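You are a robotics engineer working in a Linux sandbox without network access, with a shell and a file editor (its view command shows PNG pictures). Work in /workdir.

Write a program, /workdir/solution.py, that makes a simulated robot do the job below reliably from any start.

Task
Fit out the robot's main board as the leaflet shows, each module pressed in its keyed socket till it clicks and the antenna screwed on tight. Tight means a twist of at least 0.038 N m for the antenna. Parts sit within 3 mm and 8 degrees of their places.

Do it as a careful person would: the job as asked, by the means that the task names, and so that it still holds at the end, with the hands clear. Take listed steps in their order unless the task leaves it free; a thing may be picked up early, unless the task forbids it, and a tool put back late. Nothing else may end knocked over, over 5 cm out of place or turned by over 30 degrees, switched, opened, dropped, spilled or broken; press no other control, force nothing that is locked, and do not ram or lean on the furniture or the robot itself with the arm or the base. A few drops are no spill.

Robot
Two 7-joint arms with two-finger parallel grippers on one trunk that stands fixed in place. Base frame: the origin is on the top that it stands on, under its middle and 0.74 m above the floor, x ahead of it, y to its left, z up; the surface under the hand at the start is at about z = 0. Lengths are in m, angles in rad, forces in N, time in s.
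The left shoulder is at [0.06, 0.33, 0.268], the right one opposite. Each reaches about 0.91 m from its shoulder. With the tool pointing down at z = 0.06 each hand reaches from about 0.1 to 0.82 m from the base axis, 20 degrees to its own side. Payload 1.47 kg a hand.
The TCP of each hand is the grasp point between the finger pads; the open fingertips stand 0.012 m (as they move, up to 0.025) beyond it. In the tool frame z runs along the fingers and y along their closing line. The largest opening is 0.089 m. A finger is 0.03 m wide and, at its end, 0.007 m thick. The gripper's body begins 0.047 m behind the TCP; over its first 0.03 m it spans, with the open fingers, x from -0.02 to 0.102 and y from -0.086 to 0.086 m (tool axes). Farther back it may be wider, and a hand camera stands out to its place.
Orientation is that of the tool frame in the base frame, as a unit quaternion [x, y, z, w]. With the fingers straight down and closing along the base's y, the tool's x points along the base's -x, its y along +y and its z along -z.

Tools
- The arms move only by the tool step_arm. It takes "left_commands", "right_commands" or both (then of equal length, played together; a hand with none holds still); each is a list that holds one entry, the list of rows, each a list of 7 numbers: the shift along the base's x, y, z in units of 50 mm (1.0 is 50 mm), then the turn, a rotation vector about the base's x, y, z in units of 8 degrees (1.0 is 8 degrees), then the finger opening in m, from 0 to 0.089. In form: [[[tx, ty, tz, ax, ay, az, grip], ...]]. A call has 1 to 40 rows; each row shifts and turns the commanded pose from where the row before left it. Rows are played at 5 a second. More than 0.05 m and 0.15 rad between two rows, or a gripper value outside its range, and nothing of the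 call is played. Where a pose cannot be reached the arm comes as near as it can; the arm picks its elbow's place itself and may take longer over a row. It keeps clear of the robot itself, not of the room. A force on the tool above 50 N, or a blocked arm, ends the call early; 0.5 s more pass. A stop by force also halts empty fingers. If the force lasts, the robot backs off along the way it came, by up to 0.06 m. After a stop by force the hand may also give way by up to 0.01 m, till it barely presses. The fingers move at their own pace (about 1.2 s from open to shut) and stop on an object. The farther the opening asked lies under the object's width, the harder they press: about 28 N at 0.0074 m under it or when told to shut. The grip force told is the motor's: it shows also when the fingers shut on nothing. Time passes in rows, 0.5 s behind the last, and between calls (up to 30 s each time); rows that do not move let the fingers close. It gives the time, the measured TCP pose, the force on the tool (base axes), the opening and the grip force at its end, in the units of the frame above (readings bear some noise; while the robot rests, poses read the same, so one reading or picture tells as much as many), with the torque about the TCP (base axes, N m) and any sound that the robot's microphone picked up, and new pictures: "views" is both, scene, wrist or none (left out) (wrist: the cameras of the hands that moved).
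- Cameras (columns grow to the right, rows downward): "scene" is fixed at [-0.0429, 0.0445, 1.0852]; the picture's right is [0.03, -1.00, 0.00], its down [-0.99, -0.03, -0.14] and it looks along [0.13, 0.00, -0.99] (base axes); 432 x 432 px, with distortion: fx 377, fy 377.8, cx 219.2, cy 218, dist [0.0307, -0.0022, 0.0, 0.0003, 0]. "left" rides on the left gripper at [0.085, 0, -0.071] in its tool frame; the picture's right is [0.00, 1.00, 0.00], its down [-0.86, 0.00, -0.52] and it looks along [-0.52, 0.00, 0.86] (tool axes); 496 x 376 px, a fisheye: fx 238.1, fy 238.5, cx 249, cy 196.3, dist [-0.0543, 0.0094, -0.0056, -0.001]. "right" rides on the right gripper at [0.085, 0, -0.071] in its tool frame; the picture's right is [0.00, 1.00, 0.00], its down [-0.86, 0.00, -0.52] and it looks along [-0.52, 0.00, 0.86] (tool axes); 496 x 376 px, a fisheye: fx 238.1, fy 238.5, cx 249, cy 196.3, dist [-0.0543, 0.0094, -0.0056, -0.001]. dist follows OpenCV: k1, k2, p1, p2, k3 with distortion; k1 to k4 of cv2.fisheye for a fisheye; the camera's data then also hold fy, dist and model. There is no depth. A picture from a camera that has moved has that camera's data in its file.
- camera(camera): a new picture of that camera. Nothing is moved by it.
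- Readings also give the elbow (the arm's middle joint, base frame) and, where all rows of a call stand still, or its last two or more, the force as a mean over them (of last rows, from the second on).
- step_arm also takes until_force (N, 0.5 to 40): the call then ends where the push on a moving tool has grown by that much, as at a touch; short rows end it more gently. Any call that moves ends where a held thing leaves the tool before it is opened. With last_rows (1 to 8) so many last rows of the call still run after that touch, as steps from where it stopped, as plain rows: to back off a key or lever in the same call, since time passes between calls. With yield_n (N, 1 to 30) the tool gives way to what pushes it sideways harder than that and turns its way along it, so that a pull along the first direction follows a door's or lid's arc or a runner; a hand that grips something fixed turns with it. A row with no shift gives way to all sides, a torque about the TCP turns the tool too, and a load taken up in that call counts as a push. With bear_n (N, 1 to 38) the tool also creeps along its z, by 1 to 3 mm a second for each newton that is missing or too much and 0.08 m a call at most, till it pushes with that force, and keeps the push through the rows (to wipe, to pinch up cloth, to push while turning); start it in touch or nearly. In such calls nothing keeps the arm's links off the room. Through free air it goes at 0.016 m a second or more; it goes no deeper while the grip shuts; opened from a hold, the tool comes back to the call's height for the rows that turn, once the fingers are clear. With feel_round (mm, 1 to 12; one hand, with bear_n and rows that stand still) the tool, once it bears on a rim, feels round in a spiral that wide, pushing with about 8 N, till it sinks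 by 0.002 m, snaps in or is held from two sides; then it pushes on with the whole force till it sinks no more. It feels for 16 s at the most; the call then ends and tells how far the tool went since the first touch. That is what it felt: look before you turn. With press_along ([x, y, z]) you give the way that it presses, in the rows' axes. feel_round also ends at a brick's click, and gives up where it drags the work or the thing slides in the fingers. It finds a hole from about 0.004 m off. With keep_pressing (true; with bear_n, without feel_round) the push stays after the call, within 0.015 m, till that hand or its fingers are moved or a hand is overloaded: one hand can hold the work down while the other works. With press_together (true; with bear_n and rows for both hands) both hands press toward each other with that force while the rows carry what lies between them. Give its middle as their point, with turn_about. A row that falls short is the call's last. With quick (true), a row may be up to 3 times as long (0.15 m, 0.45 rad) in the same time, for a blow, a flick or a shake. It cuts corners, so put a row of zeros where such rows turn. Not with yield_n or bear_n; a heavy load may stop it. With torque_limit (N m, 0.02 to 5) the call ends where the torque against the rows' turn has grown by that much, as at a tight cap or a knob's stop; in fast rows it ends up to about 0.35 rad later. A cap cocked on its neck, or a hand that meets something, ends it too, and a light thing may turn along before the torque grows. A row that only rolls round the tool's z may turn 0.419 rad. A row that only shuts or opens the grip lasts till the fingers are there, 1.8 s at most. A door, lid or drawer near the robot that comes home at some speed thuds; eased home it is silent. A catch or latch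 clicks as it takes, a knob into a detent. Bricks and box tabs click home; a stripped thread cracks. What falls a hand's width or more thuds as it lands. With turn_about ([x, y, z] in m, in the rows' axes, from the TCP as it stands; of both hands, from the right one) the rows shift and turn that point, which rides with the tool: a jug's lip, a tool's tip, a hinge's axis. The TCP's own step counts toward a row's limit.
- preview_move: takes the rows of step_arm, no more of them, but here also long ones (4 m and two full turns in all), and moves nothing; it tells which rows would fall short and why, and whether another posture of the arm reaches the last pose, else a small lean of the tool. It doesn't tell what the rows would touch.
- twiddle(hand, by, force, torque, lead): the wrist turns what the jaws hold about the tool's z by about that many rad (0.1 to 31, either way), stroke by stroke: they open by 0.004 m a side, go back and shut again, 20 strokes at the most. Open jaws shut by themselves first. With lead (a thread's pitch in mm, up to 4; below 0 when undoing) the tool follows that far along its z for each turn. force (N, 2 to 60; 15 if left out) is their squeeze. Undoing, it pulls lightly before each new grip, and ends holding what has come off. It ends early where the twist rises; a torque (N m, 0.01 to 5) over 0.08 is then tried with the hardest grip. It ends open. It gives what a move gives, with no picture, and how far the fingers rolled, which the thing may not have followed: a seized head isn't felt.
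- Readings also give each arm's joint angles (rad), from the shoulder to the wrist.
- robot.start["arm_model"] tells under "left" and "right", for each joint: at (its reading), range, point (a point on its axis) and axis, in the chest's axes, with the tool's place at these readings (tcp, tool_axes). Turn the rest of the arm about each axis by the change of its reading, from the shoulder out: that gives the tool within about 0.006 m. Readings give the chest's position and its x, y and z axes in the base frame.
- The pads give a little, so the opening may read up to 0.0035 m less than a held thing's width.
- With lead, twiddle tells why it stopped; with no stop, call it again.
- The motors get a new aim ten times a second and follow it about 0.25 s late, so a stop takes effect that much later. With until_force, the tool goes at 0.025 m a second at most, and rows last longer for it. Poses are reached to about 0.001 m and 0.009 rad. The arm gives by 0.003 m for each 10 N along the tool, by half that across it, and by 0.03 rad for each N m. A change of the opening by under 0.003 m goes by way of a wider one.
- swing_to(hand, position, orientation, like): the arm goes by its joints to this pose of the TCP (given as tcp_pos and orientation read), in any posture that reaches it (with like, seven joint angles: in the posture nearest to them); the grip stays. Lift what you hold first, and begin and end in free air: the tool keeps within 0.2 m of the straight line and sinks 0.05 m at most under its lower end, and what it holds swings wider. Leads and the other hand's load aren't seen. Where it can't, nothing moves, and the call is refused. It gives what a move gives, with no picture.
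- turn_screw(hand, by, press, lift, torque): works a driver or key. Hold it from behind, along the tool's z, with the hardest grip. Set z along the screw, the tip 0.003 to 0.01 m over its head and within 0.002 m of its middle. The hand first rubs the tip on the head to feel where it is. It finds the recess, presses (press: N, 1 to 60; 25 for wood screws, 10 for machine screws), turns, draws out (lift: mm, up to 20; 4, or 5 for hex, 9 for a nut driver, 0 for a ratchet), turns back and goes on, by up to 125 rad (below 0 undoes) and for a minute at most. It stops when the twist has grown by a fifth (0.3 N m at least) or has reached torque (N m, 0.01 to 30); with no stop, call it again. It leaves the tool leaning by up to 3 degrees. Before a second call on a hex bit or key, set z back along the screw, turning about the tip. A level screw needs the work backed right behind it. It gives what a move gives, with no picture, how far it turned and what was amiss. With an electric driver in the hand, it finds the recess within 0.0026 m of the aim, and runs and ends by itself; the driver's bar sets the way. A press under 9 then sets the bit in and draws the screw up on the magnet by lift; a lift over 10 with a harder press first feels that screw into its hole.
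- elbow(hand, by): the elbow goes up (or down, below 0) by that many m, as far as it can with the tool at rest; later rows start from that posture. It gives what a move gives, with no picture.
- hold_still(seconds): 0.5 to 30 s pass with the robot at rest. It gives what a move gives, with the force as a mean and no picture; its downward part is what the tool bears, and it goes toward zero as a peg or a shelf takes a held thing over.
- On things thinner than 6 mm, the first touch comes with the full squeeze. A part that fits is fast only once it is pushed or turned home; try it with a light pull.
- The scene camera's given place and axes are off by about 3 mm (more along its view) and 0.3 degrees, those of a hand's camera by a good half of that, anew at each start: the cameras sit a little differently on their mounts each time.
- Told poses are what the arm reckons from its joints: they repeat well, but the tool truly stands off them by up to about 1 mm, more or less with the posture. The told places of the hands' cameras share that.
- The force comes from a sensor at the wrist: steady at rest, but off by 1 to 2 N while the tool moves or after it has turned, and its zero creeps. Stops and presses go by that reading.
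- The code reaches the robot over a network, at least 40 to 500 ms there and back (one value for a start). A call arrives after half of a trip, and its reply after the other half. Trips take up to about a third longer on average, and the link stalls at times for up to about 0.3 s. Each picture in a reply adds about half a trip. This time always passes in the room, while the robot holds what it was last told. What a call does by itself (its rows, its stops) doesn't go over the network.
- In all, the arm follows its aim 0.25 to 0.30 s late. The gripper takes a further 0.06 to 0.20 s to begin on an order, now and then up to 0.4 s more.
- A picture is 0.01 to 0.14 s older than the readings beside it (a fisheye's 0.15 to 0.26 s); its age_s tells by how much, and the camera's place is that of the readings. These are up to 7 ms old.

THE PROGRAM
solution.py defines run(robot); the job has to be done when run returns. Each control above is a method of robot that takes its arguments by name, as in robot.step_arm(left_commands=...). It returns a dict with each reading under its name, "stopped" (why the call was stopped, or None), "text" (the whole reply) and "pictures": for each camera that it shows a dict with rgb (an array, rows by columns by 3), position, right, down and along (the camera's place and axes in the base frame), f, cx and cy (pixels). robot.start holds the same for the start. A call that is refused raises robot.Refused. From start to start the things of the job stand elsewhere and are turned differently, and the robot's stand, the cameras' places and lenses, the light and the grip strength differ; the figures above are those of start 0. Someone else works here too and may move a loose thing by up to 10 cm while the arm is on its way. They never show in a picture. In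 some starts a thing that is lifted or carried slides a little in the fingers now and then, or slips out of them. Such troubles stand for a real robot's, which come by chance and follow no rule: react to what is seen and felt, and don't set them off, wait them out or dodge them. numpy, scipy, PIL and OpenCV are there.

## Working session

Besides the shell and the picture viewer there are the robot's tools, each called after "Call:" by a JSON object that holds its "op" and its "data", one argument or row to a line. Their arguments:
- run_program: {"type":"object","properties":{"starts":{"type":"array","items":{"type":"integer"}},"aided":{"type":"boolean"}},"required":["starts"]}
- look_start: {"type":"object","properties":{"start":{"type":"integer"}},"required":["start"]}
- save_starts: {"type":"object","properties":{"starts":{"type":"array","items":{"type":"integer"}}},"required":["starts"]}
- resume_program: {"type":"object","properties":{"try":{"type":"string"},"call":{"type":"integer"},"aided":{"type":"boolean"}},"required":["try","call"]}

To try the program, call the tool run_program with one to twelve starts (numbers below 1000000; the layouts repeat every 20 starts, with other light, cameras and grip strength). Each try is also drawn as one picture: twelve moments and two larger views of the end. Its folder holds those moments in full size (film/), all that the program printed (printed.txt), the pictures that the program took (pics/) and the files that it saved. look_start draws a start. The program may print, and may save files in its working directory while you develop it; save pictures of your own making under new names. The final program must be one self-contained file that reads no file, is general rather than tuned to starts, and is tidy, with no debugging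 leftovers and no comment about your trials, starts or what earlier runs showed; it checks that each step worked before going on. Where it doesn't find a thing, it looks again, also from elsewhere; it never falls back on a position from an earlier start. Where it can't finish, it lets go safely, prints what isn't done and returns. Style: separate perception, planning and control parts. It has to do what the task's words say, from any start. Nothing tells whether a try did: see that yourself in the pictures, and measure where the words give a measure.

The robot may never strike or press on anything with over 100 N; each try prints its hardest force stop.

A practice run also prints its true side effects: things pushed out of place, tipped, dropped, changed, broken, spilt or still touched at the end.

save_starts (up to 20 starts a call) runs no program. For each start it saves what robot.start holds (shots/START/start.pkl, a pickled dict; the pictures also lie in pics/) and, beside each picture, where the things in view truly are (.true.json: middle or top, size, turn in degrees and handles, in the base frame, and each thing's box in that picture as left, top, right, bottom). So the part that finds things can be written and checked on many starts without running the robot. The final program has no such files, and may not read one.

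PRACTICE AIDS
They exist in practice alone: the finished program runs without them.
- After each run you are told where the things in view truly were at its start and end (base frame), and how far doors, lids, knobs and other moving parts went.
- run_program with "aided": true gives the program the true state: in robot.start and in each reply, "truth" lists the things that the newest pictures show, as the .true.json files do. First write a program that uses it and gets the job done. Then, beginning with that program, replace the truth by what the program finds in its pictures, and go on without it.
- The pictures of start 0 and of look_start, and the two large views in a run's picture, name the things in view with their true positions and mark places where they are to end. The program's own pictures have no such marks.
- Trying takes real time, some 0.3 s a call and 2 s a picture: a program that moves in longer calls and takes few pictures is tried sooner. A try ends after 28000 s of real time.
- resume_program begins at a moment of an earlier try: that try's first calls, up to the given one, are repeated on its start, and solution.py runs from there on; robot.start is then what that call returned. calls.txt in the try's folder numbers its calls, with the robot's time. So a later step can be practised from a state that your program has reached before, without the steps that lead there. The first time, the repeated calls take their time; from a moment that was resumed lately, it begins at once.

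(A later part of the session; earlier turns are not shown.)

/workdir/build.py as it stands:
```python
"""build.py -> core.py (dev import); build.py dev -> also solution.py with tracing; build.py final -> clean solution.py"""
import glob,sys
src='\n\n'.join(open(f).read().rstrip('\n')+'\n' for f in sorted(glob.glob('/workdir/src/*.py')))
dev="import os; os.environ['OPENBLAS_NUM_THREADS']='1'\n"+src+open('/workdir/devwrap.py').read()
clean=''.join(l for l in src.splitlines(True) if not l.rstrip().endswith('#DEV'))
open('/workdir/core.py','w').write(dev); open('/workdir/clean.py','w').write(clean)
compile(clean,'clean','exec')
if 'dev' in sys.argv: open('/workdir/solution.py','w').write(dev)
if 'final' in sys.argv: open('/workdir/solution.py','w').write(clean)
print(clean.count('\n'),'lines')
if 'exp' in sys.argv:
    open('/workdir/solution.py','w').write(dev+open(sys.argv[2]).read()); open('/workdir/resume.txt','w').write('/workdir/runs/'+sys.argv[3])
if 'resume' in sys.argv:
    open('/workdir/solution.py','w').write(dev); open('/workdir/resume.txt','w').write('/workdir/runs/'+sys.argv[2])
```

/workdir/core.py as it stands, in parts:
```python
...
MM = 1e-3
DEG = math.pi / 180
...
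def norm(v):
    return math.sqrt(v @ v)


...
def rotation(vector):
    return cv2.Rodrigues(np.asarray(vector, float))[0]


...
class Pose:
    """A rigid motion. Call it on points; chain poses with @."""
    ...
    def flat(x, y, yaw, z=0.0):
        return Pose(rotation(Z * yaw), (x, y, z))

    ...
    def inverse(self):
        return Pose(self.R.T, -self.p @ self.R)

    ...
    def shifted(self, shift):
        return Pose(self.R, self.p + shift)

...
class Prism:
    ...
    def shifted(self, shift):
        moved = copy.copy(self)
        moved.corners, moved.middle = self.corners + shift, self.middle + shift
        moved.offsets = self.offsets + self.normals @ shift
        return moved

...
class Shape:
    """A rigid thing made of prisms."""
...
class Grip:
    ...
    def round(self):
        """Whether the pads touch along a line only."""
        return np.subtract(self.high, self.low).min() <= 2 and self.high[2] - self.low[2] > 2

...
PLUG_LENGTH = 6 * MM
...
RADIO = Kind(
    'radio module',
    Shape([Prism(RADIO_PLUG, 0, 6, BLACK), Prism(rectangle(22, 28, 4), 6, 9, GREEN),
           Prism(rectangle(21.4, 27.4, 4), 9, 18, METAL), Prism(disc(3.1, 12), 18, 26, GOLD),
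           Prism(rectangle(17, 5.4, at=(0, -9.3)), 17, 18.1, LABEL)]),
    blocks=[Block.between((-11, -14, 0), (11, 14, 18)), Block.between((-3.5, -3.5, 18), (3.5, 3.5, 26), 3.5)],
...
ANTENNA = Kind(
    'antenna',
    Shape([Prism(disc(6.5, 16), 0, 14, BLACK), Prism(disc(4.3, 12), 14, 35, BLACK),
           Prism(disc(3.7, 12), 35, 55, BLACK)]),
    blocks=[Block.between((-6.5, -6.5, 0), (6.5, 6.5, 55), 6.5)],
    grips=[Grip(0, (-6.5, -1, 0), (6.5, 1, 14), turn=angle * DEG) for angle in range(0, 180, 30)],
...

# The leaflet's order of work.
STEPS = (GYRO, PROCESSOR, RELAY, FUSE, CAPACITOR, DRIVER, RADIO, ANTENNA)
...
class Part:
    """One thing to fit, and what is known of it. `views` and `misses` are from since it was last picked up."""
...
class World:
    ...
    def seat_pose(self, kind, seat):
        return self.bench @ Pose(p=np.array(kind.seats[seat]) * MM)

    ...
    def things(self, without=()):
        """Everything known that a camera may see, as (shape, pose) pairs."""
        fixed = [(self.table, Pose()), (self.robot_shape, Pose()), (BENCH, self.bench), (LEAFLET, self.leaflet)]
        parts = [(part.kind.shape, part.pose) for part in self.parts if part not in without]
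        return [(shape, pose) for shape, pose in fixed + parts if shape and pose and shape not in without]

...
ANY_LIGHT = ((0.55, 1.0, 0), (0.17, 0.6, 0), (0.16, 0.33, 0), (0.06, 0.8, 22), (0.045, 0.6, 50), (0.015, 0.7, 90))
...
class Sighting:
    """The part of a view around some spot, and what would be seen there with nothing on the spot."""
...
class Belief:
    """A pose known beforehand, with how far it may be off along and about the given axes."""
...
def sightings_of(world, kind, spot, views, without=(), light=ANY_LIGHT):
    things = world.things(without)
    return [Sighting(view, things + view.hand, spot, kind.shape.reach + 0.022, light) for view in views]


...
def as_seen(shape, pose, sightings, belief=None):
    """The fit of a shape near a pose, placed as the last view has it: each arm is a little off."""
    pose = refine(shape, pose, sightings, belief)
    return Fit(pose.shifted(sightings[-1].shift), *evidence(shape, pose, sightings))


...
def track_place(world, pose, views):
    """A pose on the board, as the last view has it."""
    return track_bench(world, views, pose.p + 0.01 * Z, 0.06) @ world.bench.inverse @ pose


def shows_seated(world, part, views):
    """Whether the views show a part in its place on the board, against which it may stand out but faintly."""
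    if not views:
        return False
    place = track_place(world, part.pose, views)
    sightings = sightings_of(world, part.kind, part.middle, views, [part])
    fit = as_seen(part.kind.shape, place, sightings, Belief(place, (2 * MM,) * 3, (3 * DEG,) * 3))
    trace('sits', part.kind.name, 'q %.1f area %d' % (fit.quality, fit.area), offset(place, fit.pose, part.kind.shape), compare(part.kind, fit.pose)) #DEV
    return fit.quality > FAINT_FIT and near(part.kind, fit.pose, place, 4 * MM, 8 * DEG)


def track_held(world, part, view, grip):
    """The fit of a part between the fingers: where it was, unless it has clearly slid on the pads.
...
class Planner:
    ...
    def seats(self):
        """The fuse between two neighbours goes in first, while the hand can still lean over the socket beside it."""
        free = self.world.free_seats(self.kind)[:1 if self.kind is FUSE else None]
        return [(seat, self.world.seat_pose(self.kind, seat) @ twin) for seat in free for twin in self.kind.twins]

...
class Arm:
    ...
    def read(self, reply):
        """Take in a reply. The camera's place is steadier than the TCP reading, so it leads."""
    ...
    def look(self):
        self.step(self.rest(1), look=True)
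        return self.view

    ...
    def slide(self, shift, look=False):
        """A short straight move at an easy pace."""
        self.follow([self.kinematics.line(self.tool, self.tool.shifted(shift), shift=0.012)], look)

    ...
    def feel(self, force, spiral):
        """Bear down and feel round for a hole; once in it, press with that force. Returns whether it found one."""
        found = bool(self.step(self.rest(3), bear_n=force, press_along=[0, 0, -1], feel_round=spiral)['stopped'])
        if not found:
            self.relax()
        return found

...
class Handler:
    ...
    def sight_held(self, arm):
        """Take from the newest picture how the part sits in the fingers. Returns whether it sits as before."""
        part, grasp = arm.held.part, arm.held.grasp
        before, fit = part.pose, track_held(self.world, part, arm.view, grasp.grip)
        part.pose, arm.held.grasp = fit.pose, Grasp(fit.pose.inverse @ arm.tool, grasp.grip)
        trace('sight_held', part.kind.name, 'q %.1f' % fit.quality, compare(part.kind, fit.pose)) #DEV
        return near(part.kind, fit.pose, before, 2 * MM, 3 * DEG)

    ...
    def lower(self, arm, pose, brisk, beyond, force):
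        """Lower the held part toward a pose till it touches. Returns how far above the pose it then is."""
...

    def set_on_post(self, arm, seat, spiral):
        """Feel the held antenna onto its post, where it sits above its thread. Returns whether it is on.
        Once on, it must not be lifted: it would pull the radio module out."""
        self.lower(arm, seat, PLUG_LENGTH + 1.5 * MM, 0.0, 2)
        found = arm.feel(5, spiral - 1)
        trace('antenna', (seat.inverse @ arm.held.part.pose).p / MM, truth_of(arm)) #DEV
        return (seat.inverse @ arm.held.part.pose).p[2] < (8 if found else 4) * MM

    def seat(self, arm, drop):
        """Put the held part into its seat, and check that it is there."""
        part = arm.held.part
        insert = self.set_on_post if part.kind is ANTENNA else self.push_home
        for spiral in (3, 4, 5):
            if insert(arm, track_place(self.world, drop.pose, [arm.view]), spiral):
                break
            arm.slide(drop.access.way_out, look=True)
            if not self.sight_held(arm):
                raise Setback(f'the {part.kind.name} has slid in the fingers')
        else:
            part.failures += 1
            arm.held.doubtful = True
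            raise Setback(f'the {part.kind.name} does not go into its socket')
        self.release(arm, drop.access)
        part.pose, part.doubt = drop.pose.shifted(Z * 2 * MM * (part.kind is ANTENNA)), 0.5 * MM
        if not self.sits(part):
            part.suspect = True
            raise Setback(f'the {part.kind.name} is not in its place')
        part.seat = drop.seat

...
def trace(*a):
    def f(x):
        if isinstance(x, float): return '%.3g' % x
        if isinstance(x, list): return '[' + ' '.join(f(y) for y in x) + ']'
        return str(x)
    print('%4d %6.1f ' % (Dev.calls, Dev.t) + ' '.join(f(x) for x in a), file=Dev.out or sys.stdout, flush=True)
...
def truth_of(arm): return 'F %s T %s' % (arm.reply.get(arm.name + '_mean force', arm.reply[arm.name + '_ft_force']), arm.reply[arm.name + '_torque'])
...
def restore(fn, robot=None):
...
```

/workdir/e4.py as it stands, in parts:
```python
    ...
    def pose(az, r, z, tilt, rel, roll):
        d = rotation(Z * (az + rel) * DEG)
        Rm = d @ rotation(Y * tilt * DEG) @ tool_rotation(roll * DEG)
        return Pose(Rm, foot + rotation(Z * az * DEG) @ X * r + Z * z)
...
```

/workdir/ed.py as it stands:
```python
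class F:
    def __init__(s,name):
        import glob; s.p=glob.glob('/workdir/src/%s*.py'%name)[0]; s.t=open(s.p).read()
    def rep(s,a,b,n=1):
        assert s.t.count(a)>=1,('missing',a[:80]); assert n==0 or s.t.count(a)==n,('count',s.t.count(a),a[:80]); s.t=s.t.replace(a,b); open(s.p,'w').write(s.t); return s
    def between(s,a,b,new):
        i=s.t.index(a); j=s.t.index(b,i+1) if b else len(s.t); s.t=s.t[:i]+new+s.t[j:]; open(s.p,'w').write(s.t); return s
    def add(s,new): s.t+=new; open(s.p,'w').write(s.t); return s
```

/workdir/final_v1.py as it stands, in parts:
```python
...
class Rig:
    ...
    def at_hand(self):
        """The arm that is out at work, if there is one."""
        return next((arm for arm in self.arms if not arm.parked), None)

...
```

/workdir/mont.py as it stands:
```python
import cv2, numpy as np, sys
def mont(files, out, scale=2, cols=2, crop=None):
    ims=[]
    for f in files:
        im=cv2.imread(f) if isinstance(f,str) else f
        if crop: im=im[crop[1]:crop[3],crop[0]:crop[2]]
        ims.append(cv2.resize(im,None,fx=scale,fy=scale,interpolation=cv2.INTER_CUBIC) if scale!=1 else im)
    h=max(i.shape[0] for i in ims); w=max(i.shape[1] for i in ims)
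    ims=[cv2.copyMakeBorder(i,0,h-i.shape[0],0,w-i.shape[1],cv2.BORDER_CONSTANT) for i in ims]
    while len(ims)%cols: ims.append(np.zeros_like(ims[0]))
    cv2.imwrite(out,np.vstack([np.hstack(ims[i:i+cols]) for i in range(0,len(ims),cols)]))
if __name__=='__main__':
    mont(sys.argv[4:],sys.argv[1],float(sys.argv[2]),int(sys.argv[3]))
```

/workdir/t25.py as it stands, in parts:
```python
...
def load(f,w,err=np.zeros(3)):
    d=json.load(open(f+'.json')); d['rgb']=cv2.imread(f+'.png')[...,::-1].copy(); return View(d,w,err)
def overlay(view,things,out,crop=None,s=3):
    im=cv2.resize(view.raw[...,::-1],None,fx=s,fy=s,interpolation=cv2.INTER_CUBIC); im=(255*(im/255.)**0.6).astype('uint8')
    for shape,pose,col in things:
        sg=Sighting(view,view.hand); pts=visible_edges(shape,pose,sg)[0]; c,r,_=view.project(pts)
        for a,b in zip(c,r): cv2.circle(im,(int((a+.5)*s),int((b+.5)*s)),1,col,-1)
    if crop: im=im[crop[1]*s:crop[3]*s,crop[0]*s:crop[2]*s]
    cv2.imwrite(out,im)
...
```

```bash
cd /workdir; cat > t29.py <<'E'
from t25 import *
err=pickle.load(open('err102.pkl','rb'))['left']
job=restore(sorted(glob.glob('runs/038_start22/ck_*'))[-1])[0]; W=job.world
seated=[p for p in W.parts if p.kind is not ANTENNA]
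W.bench=Pose.flat(.2283,-.00087,-90.235*DEG,.00142)
for p in seated: p.pose=W.seat_pose(p.kind,p.seat)
v0=load('runs/041_start102/pics/510_left',.0129,err)
A=Part(ANTENNA,Pose(rotation(Z*60*DEG),np.array([243.3,0.4,125.8])*MM)); W.parts=seated+[A]; g=A.pose.inverse@v0.tool
seat=track_place(W,W.seat_pose(ANTENNA,0),[v0]); ims=[]
radio=next(p for p in seated if p.kind is RADIO)
for f,rise,truth in (('042_start102/pics/513_left',6,'(-1,-2)'),('042_start102/pics/514_left',2,'(0,0)'),('043_start102/pics/514_left',0,'(-6,-6)')):
    v=load('runs/'+f,.0129,err); A.pose=v.tool@g.inverse; A.pose=track_held(W,A,v,ANTENNA.grips[0]).pose
    s=seat.shifted(Z*(A.pose.p[2]-rise*MM-seat.p[2])); 
    for dx,dy in((0,0),(3,3),(-3,-3),(3,-3)):
        guess=s.shifted((dx*MM,dy*MM,0))@W.seat_pose(ANTENNA,0).inverse@W.seat_pose(RADIO,0)
        sg=sightings_of(W,RADIO,guess(RADIO.shape.middle),[v],[radio])
        fit=as_seen(RADIO.shape,guess,sg,Belief(guess,(3*MM,3*MM,.1*MM),(.3*DEG,.3*DEG,3*DEG)))
        print(f,truth,'antenna',(A.pose.p/MM).round(1),'old rel',((A.pose.p-seat.p)/MM).round(1),'new rel',((A.pose.p-fit.pose(Z*20*MM))/MM).round(1),'q %.1f'%fit.quality,fit.area)
    overlay(v,[(RADIO.shape,fit.pose,(0,255,255)),(ANTENNA.shape,A.pose,(255,255,0))],'v/a.png',(190,150,310,270),4); ims.append(cv2.imread('v/a.png'))
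cv2.imwrite('v/a.png',np.hstack(ims))
E
python3 t29.py | grep -v held
```

```text
042_start102/pics/513_left (-1,-2) antenna [242.   -1.5  72.4] old rel [0.9 0.7 3.9] new rel [-1.1 -1.   6. ] q 0.8 1780
042_start102/pics/513_left (-1,-2) antenna [242.   -1.5  72.4] old rel [0.9 0.7 3.9] new rel [-1.9 -1.1  6.1] q 0.7 1774
042_start102/pics/513_left (-1,-2) antenna [242.   -1.5  72.4] old rel [0.9 0.7 3.9] new rel [2.7 2.7 6. ] q -0.9 2066
042_start102/pics/513_left (-1,-2) antenna [242.   -1.5  72.4] old rel [0.9 0.7 3.9] new rel [-2.2  2.6  6. ] q -0.3 1958
042_start102/pics/514_left (0,0) antenna [243.9   1.3  68.6] old rel [2.8 3.4 0.2] new rel [0.6 1.4 2. ] q 0.6 1879
042_start102/pics/514_left (0,0) antenna [243.9   1.3  68.6] old rel [2.8 3.4 0.2] new rel [0.2 1.3 2.1] q 0.6 1857
042_start102/pics/514_left (0,0) antenna [243.9   1.3  68.6] old rel [2.8 3.4 0.2] new rel [4.7 5.2 2. ] q -1.1 2255
042_start102/pics/514_left (0,0) antenna [243.9   1.3  68.6] old rel [2.8 3.4 0.2] new rel [-0.2  6.2  2. ] q -0.8 2191
043_start102/pics/514_left (-6,-6) antenna [237.8  -5.6  66.5] old rel [-3.3 -3.4 -2. ] new rel [-5.8 -5.4 -0. ] q -0.5 1130
043_start102/pics/514_left (-6,-6) antenna [237.8  -5.6  66.5] old rel [-3.3 -3.4 -2. ] new rel [-6.2 -5.5  0. ] q -0.4 1115
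043_start102/pics/514_left (-6,-6) antenna [237.8  -5.6  66.5] old rel [-3.3 -3.4 -2. ] new rel [-0.1 -1.3 -0. ] q -2.0 1634
043_start102/pics/514_left (-6,-6) antenna [237.8  -5.6  66.5] old rel [-3.3 -3.4 -2. ] new rel [-6.5  0.7  0. ] q -1.8 1534
```

View /workdir/v/a.png

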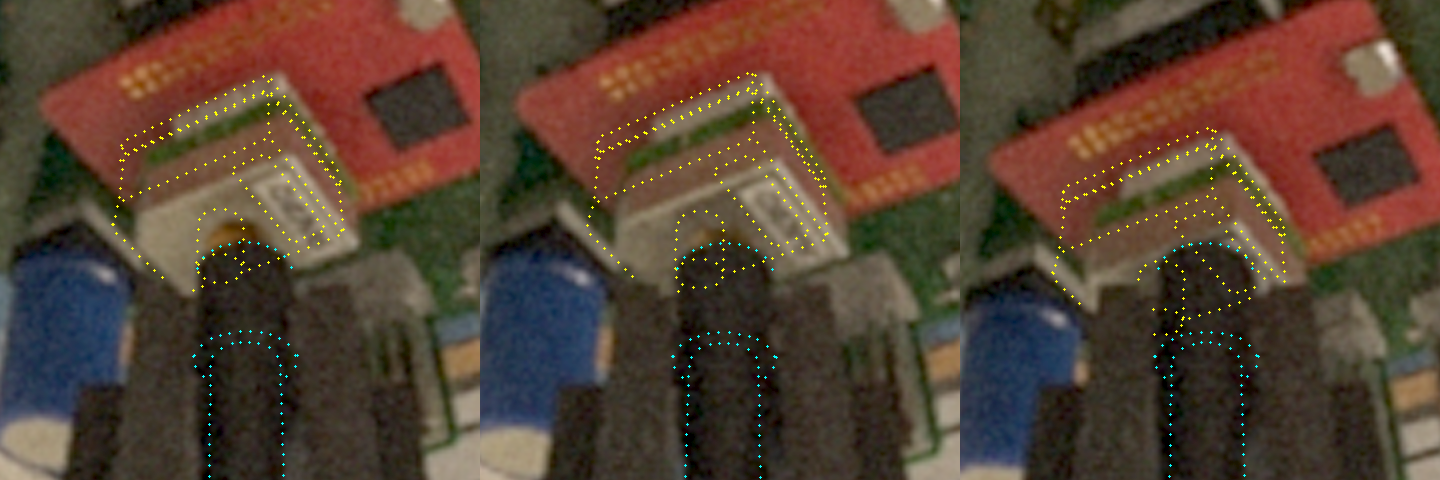

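```bash
cd /workdir; python3 - <<'E'
from ed import F
F('20').rep("# The leaflet's order of work.","""# What the antenna stands on, in the frame of its seat. The post's top is PLUG_LENGTH above that.
TOWER = Shape([prism.shifted(np.subtract(kind.seats[0], ANTENNA.seats[0]) * MM)
               for kind in (PROCESSOR, RADIO) for prism in kind.shape.prisms])

# The leaflet's order of work.""")
F('36').rep("def shows_seated(",'''def track_post(world, seat, view):
    """The antenna's seat as a close view has it, where its height is known."""
    tower = [part for part in world.seated() if part.kind in (PROCESSOR, RADIO)]
    sightings = [Sighting(view, world.things(tower) + view.hand, seat.p - 0.02 * Z, 0.05, ANY_LIGHT)]
    starts = [Pose(world.bench.R, seat.p + (x, y, 0)) for x, y in itertools.product((-3 * MM, 0, 3 * MM), repeat=2)]
    fits = [as_seen(TOWER, start, sightings, Belief(start, (3 * MM, 3 * MM, 0.1 * MM), (0.2 * DEG, 0.2 * DEG, DEG)))
            for start in starts]
    trace('post', [(round(f.quality, 2), ((f.pose.p - seat.p) / MM).round(1).tolist()) for f in sorted(fits, key=lambda f: -f.gain)[:4]]) #DEV
    return Pose(seat.R, max(fits, key=lambda fit: fit.gain).pose.p)


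def shows_seated(''')
F('80').between("    def set_on_post(","    def seat(self",'''    def find_post(self, arm, seat):
        """Touch the post's top with the antenna's rim. With both at one height, a picture tells how far
        apart they are. Returns the antenna's seat."""
        self.lower(arm, seat.shifted(Z * PLUG_LENGTH + arm.tool.R[:, 1] * 3.5 * MM), 3.5 * MM, 4 * MM, 2)
        arm.look()
        self.sight_held(arm)
        trace('touched post at', (seat.inverse @ arm.held.part.pose).p / MM) #DEV
        seat = seat.shifted(Z * (arm.held.part.pose.p[2] - PLUG_LENGTH - seat.p[2]))
        seat = track_post(self.world, seat, arm.view)
        arm.slide(Z * 3 * MM)
        return seat

    def set_on_post(self, arm, seat, spiral):
        """Bring the held antenna onto its post, where it sits above its thread. Returns whether it is on.
        Once on, it must not be lifted: it would pull the radio module out."""
        seat = self.find_post(arm, seat)
        caught = self.lower(arm, seat, PLUG_LENGTH + 1.5 * MM, 0.0, 2) > 3 * MM and arm.feel(5, spiral - 1)
        off = arm.held.part.pose.p - seat.p
        trace('antenna', off / MM, truth_of(arm)) #DEV
        return off[2] < (8 if caught else 4) * MM and norm(off[:2]) < 4.5 * MM

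''')
E
python3 build.py; python3 - <<'E'
s=open('/workdir/t29.py').read()
i=s.index("    for dx,dy"); 
s=s[:i]+"""    for dx,dy in((0,0),(2,2),(-2,-2),(2,-2)):
        t=time.time(); r=track_post(W,s.shifted((dx*MM,dy*MM,0)),v); print(f,truth,((A.pose.p-r.p)/MM).round(1),'%.1f s'%(time.time()-t))
"""
open('/workdir/t30.py','w').write(s)
E
python3 t30.py | grep -v held | cut -c1-150
```

```text
2833 lines
   0    0.0 post [(3.9, [1.6, 1.3, 0.3]) (3.9, [1.6, 1.3, 0.3]) (3.89, [1.5, 1.4, 0.2]) (3.89, [1.5, 1.3, 0.2])]
042_start102/pics/513_left (-1,-2) [-0.7 -0.6  5.7] 0.5 s
   0    0.0 post [(3.89, [-0.5, -0.7, 0.3]) (3.9, [-0.5, -0.7, 0.2]) (3.89, [-0.5, -0.7, 0.2]) (3.91, [0.1, -0.5, 0.1])]
042_start102/pics/513_left (-1,-2) [-0.6 -0.6  5.7] 0.6 s
   0    0.0 post [(3.89, [3.5, 3.2, 0.3]) (3.89, [3.5, 3.3, 0.2]) (3.89, [3.4, 3.2, 0.2]) (3.88, [3.3, 3.4, 0.1])]
042_start102/pics/513_left (-1,-2) [-0.6 -0.5  5.7] 0.6 s
   0    0.0 post [(3.9, [-0.4, 3.2, 0.3]) (3.9, [-0.5, 3.3, 0.3]) (3.89, [-0.6, 3.2, 0.3]) (3.89, [-0.6, 3.3, 0.2])]
042_start102/pics/513_left (-1,-2) [-0.7 -0.5  5.7] 0.7 s
   0    0.0 post [(3.85, [1.6, 1.4, 0.4]) (3.86, [1.6, 1.5, 0.4]) (3.85, [1.5, 1.5, 0.4]) (3.84, [1.4, 1.6, 0.3])]
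042_start102/pics/514_left (0,0) [1.2 2.  1.6] 0.8 s
   0    0.0 post [(3.85, [-0.4, -0.6, 0.4]) (3.85, [-0.4, -0.5, 0.4]) (3.84, [-0.6, -0.6, 0.3]) (3.85, [-0.4, -0.4, 0.3])]
042_start102/pics/514_left (0,0) [1.2 2.  1.6] 0.8 s
   0    0.0 post [(3.85, [3.5, 3.3, 0.4]) (3.85, [3.5, 3.5, 0.4]) (3.82, [3.2, 3.7, 0.0]) (3.76, [3.0, 3.3, 0.1])]
042_start102/pics/514_left (0,0) [1.2 2.1 1.6] 0.9 s
   0    0.0 post [(3.85, [-0.4, 3.3, 0.4]) (3.85, [-0.4, 3.4, 0.4]) (3.83, [-0.6, 3.2, 0.4]) (3.84, [-0.6, 3.5, 0.3])]
042_start102/pics/514_left (0,0) [1.2 2.2 1.6] 0.8 s
   0    0.0 post [(3.83, [2.1, 1.5, 0.4]) (3.83, [2.1, 1.5, 0.3]) (3.82, [2.0, 1.4, 0.3]) (3.82, [1.9, 1.5, 0.3])]
043_start102/pics/514_left (-6,-6) [-5.4 -4.9 -0.4] 0.8 s
   0    0.0 post [(3.82, [0.1, -0.6, 0.4]) (3.82, [-0.1, -0.6, 0.4]) (3.84, [0.3, -0.5, 0.3]) (3.83, [0.0, -0.5, 0.3])]
043_start102/pics/514_left (-6,-6) [-5.3 -4.8 -0.4] 0.8 s
   0    0.0 post [(3.82, [4.0, 3.3, 0.4]) (3.82, [4.0, 3.4, 0.4]) (3.77, [3.6, 3.4, 0.2]) (3.3, [1.5, 3.6, 0.1])]
043_start102/pics/514_left (-6,-6) [-5.3 -4.7 -0.4] 0.8 s
   0    0.0 post [(3.83, [0.0, 3.5, 0.4]) (3.84, [0.3, 3.5, 0.3]) (3.82, [0.1, 3.3, 0.4]) (3.81, [-0.1, 3.3, 0.4])]
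043_start102/pics/514_left (-6,-6) [-5.3 -4.9 -0.4] 0.8 s
```

View /workdir/runs/041_start107/film.png

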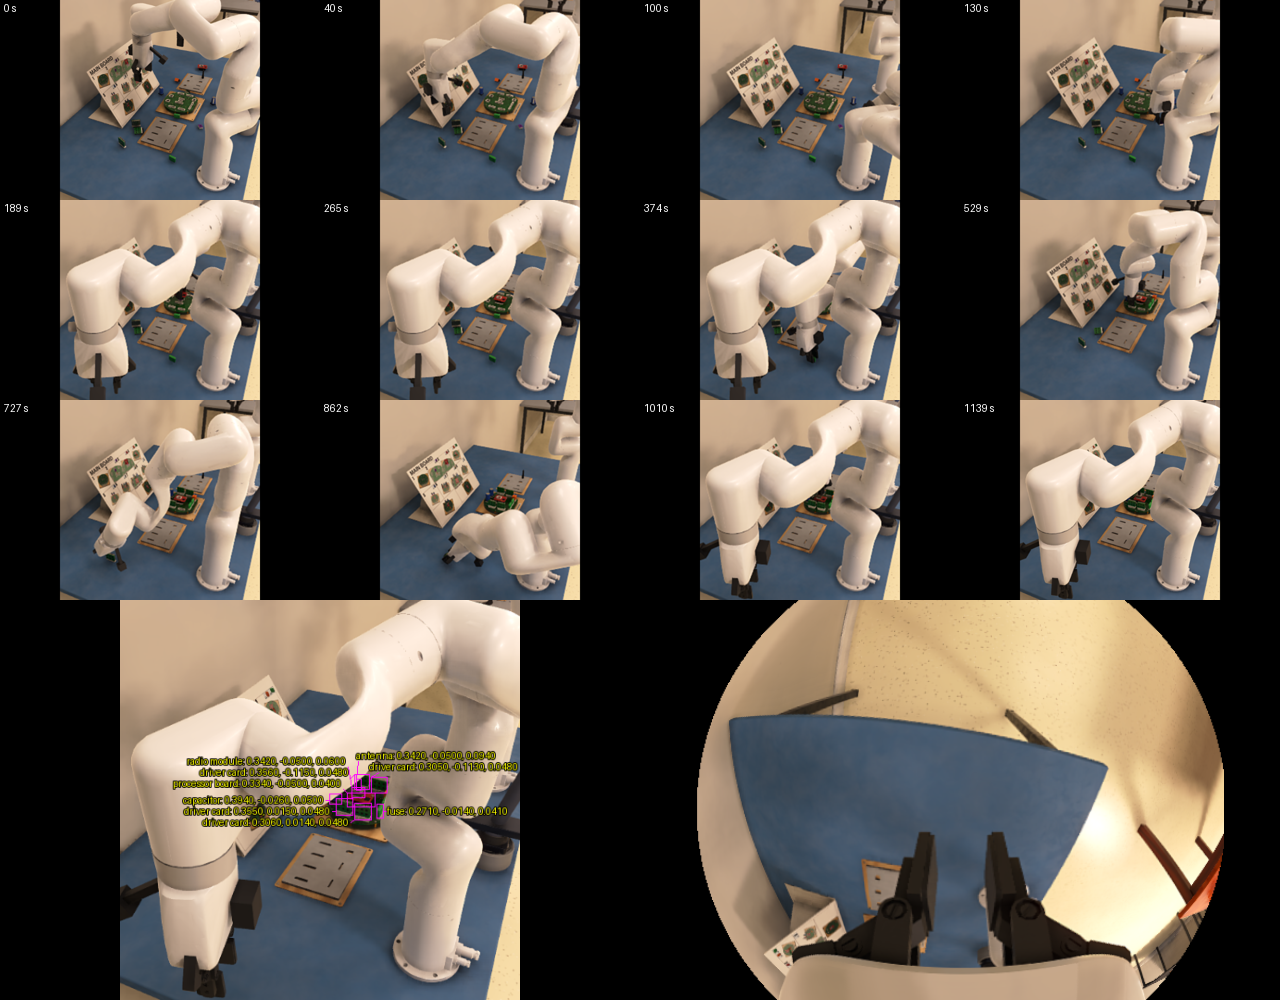

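```bash
cd /workdir; P=runs/041_start107/pics; L=$(ls $P/*.png | sort -t/ -k4 -n | tail -5 | head -4); echo $L; python3 mont.py v/a.png 1 2 $L; python3 build.py dev
```

```text
runs/041_start107/pics/425_right.png runs/041_start107/pics/430_right.png runs/041_start107/pics/432_right.png runs/041_start107/pics/433_right.png
2833 lines
```

View /workdir/v/a.png

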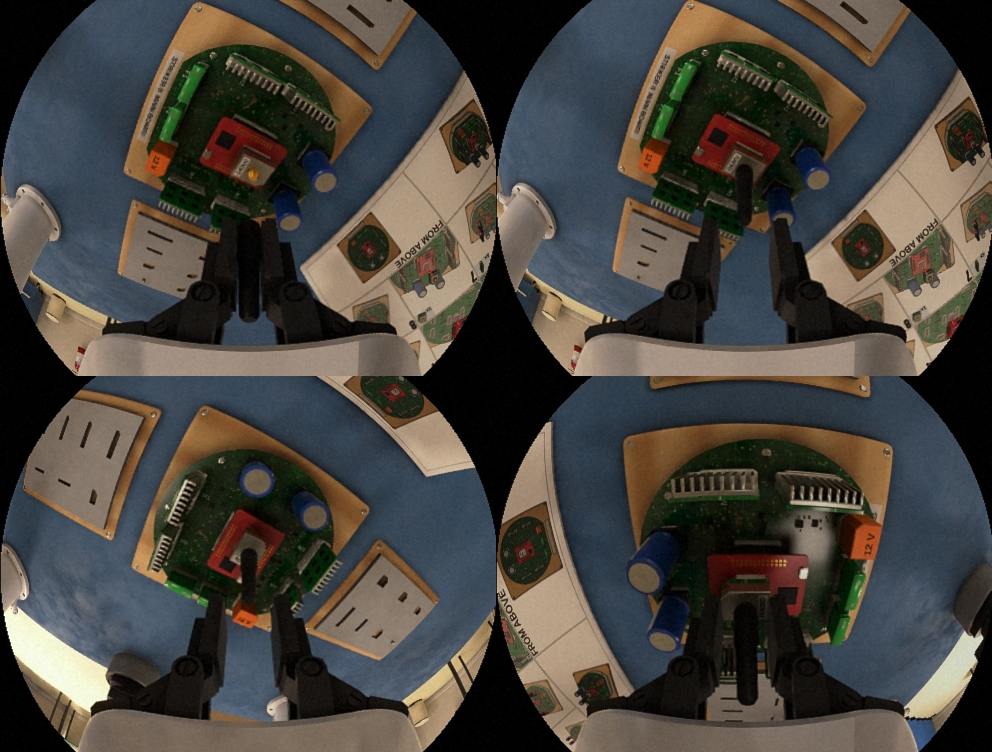

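```bash
cd /workdir; python3 - <<'E'
from ed import F
F('80').rep("""        at_hand = self.rig.at_hand and self.rig.at_hand.kinematics
        for kinematics""","""        at_hand = self.rig.at_hand and self.rig.at_hand.kinematics
        antenna.pose = seat = self.world.seat_pose(ANTENNA, antenna.seat)
        for kinematics""").rep("""        antenna.pose = self.world.seat_pose(ANTENNA, antenna.seat)
        if not self.sits""","""        antenna.pose = seat
        if not self.sits""")
E
python3 build.py dev
```

```text
2834 lines
```

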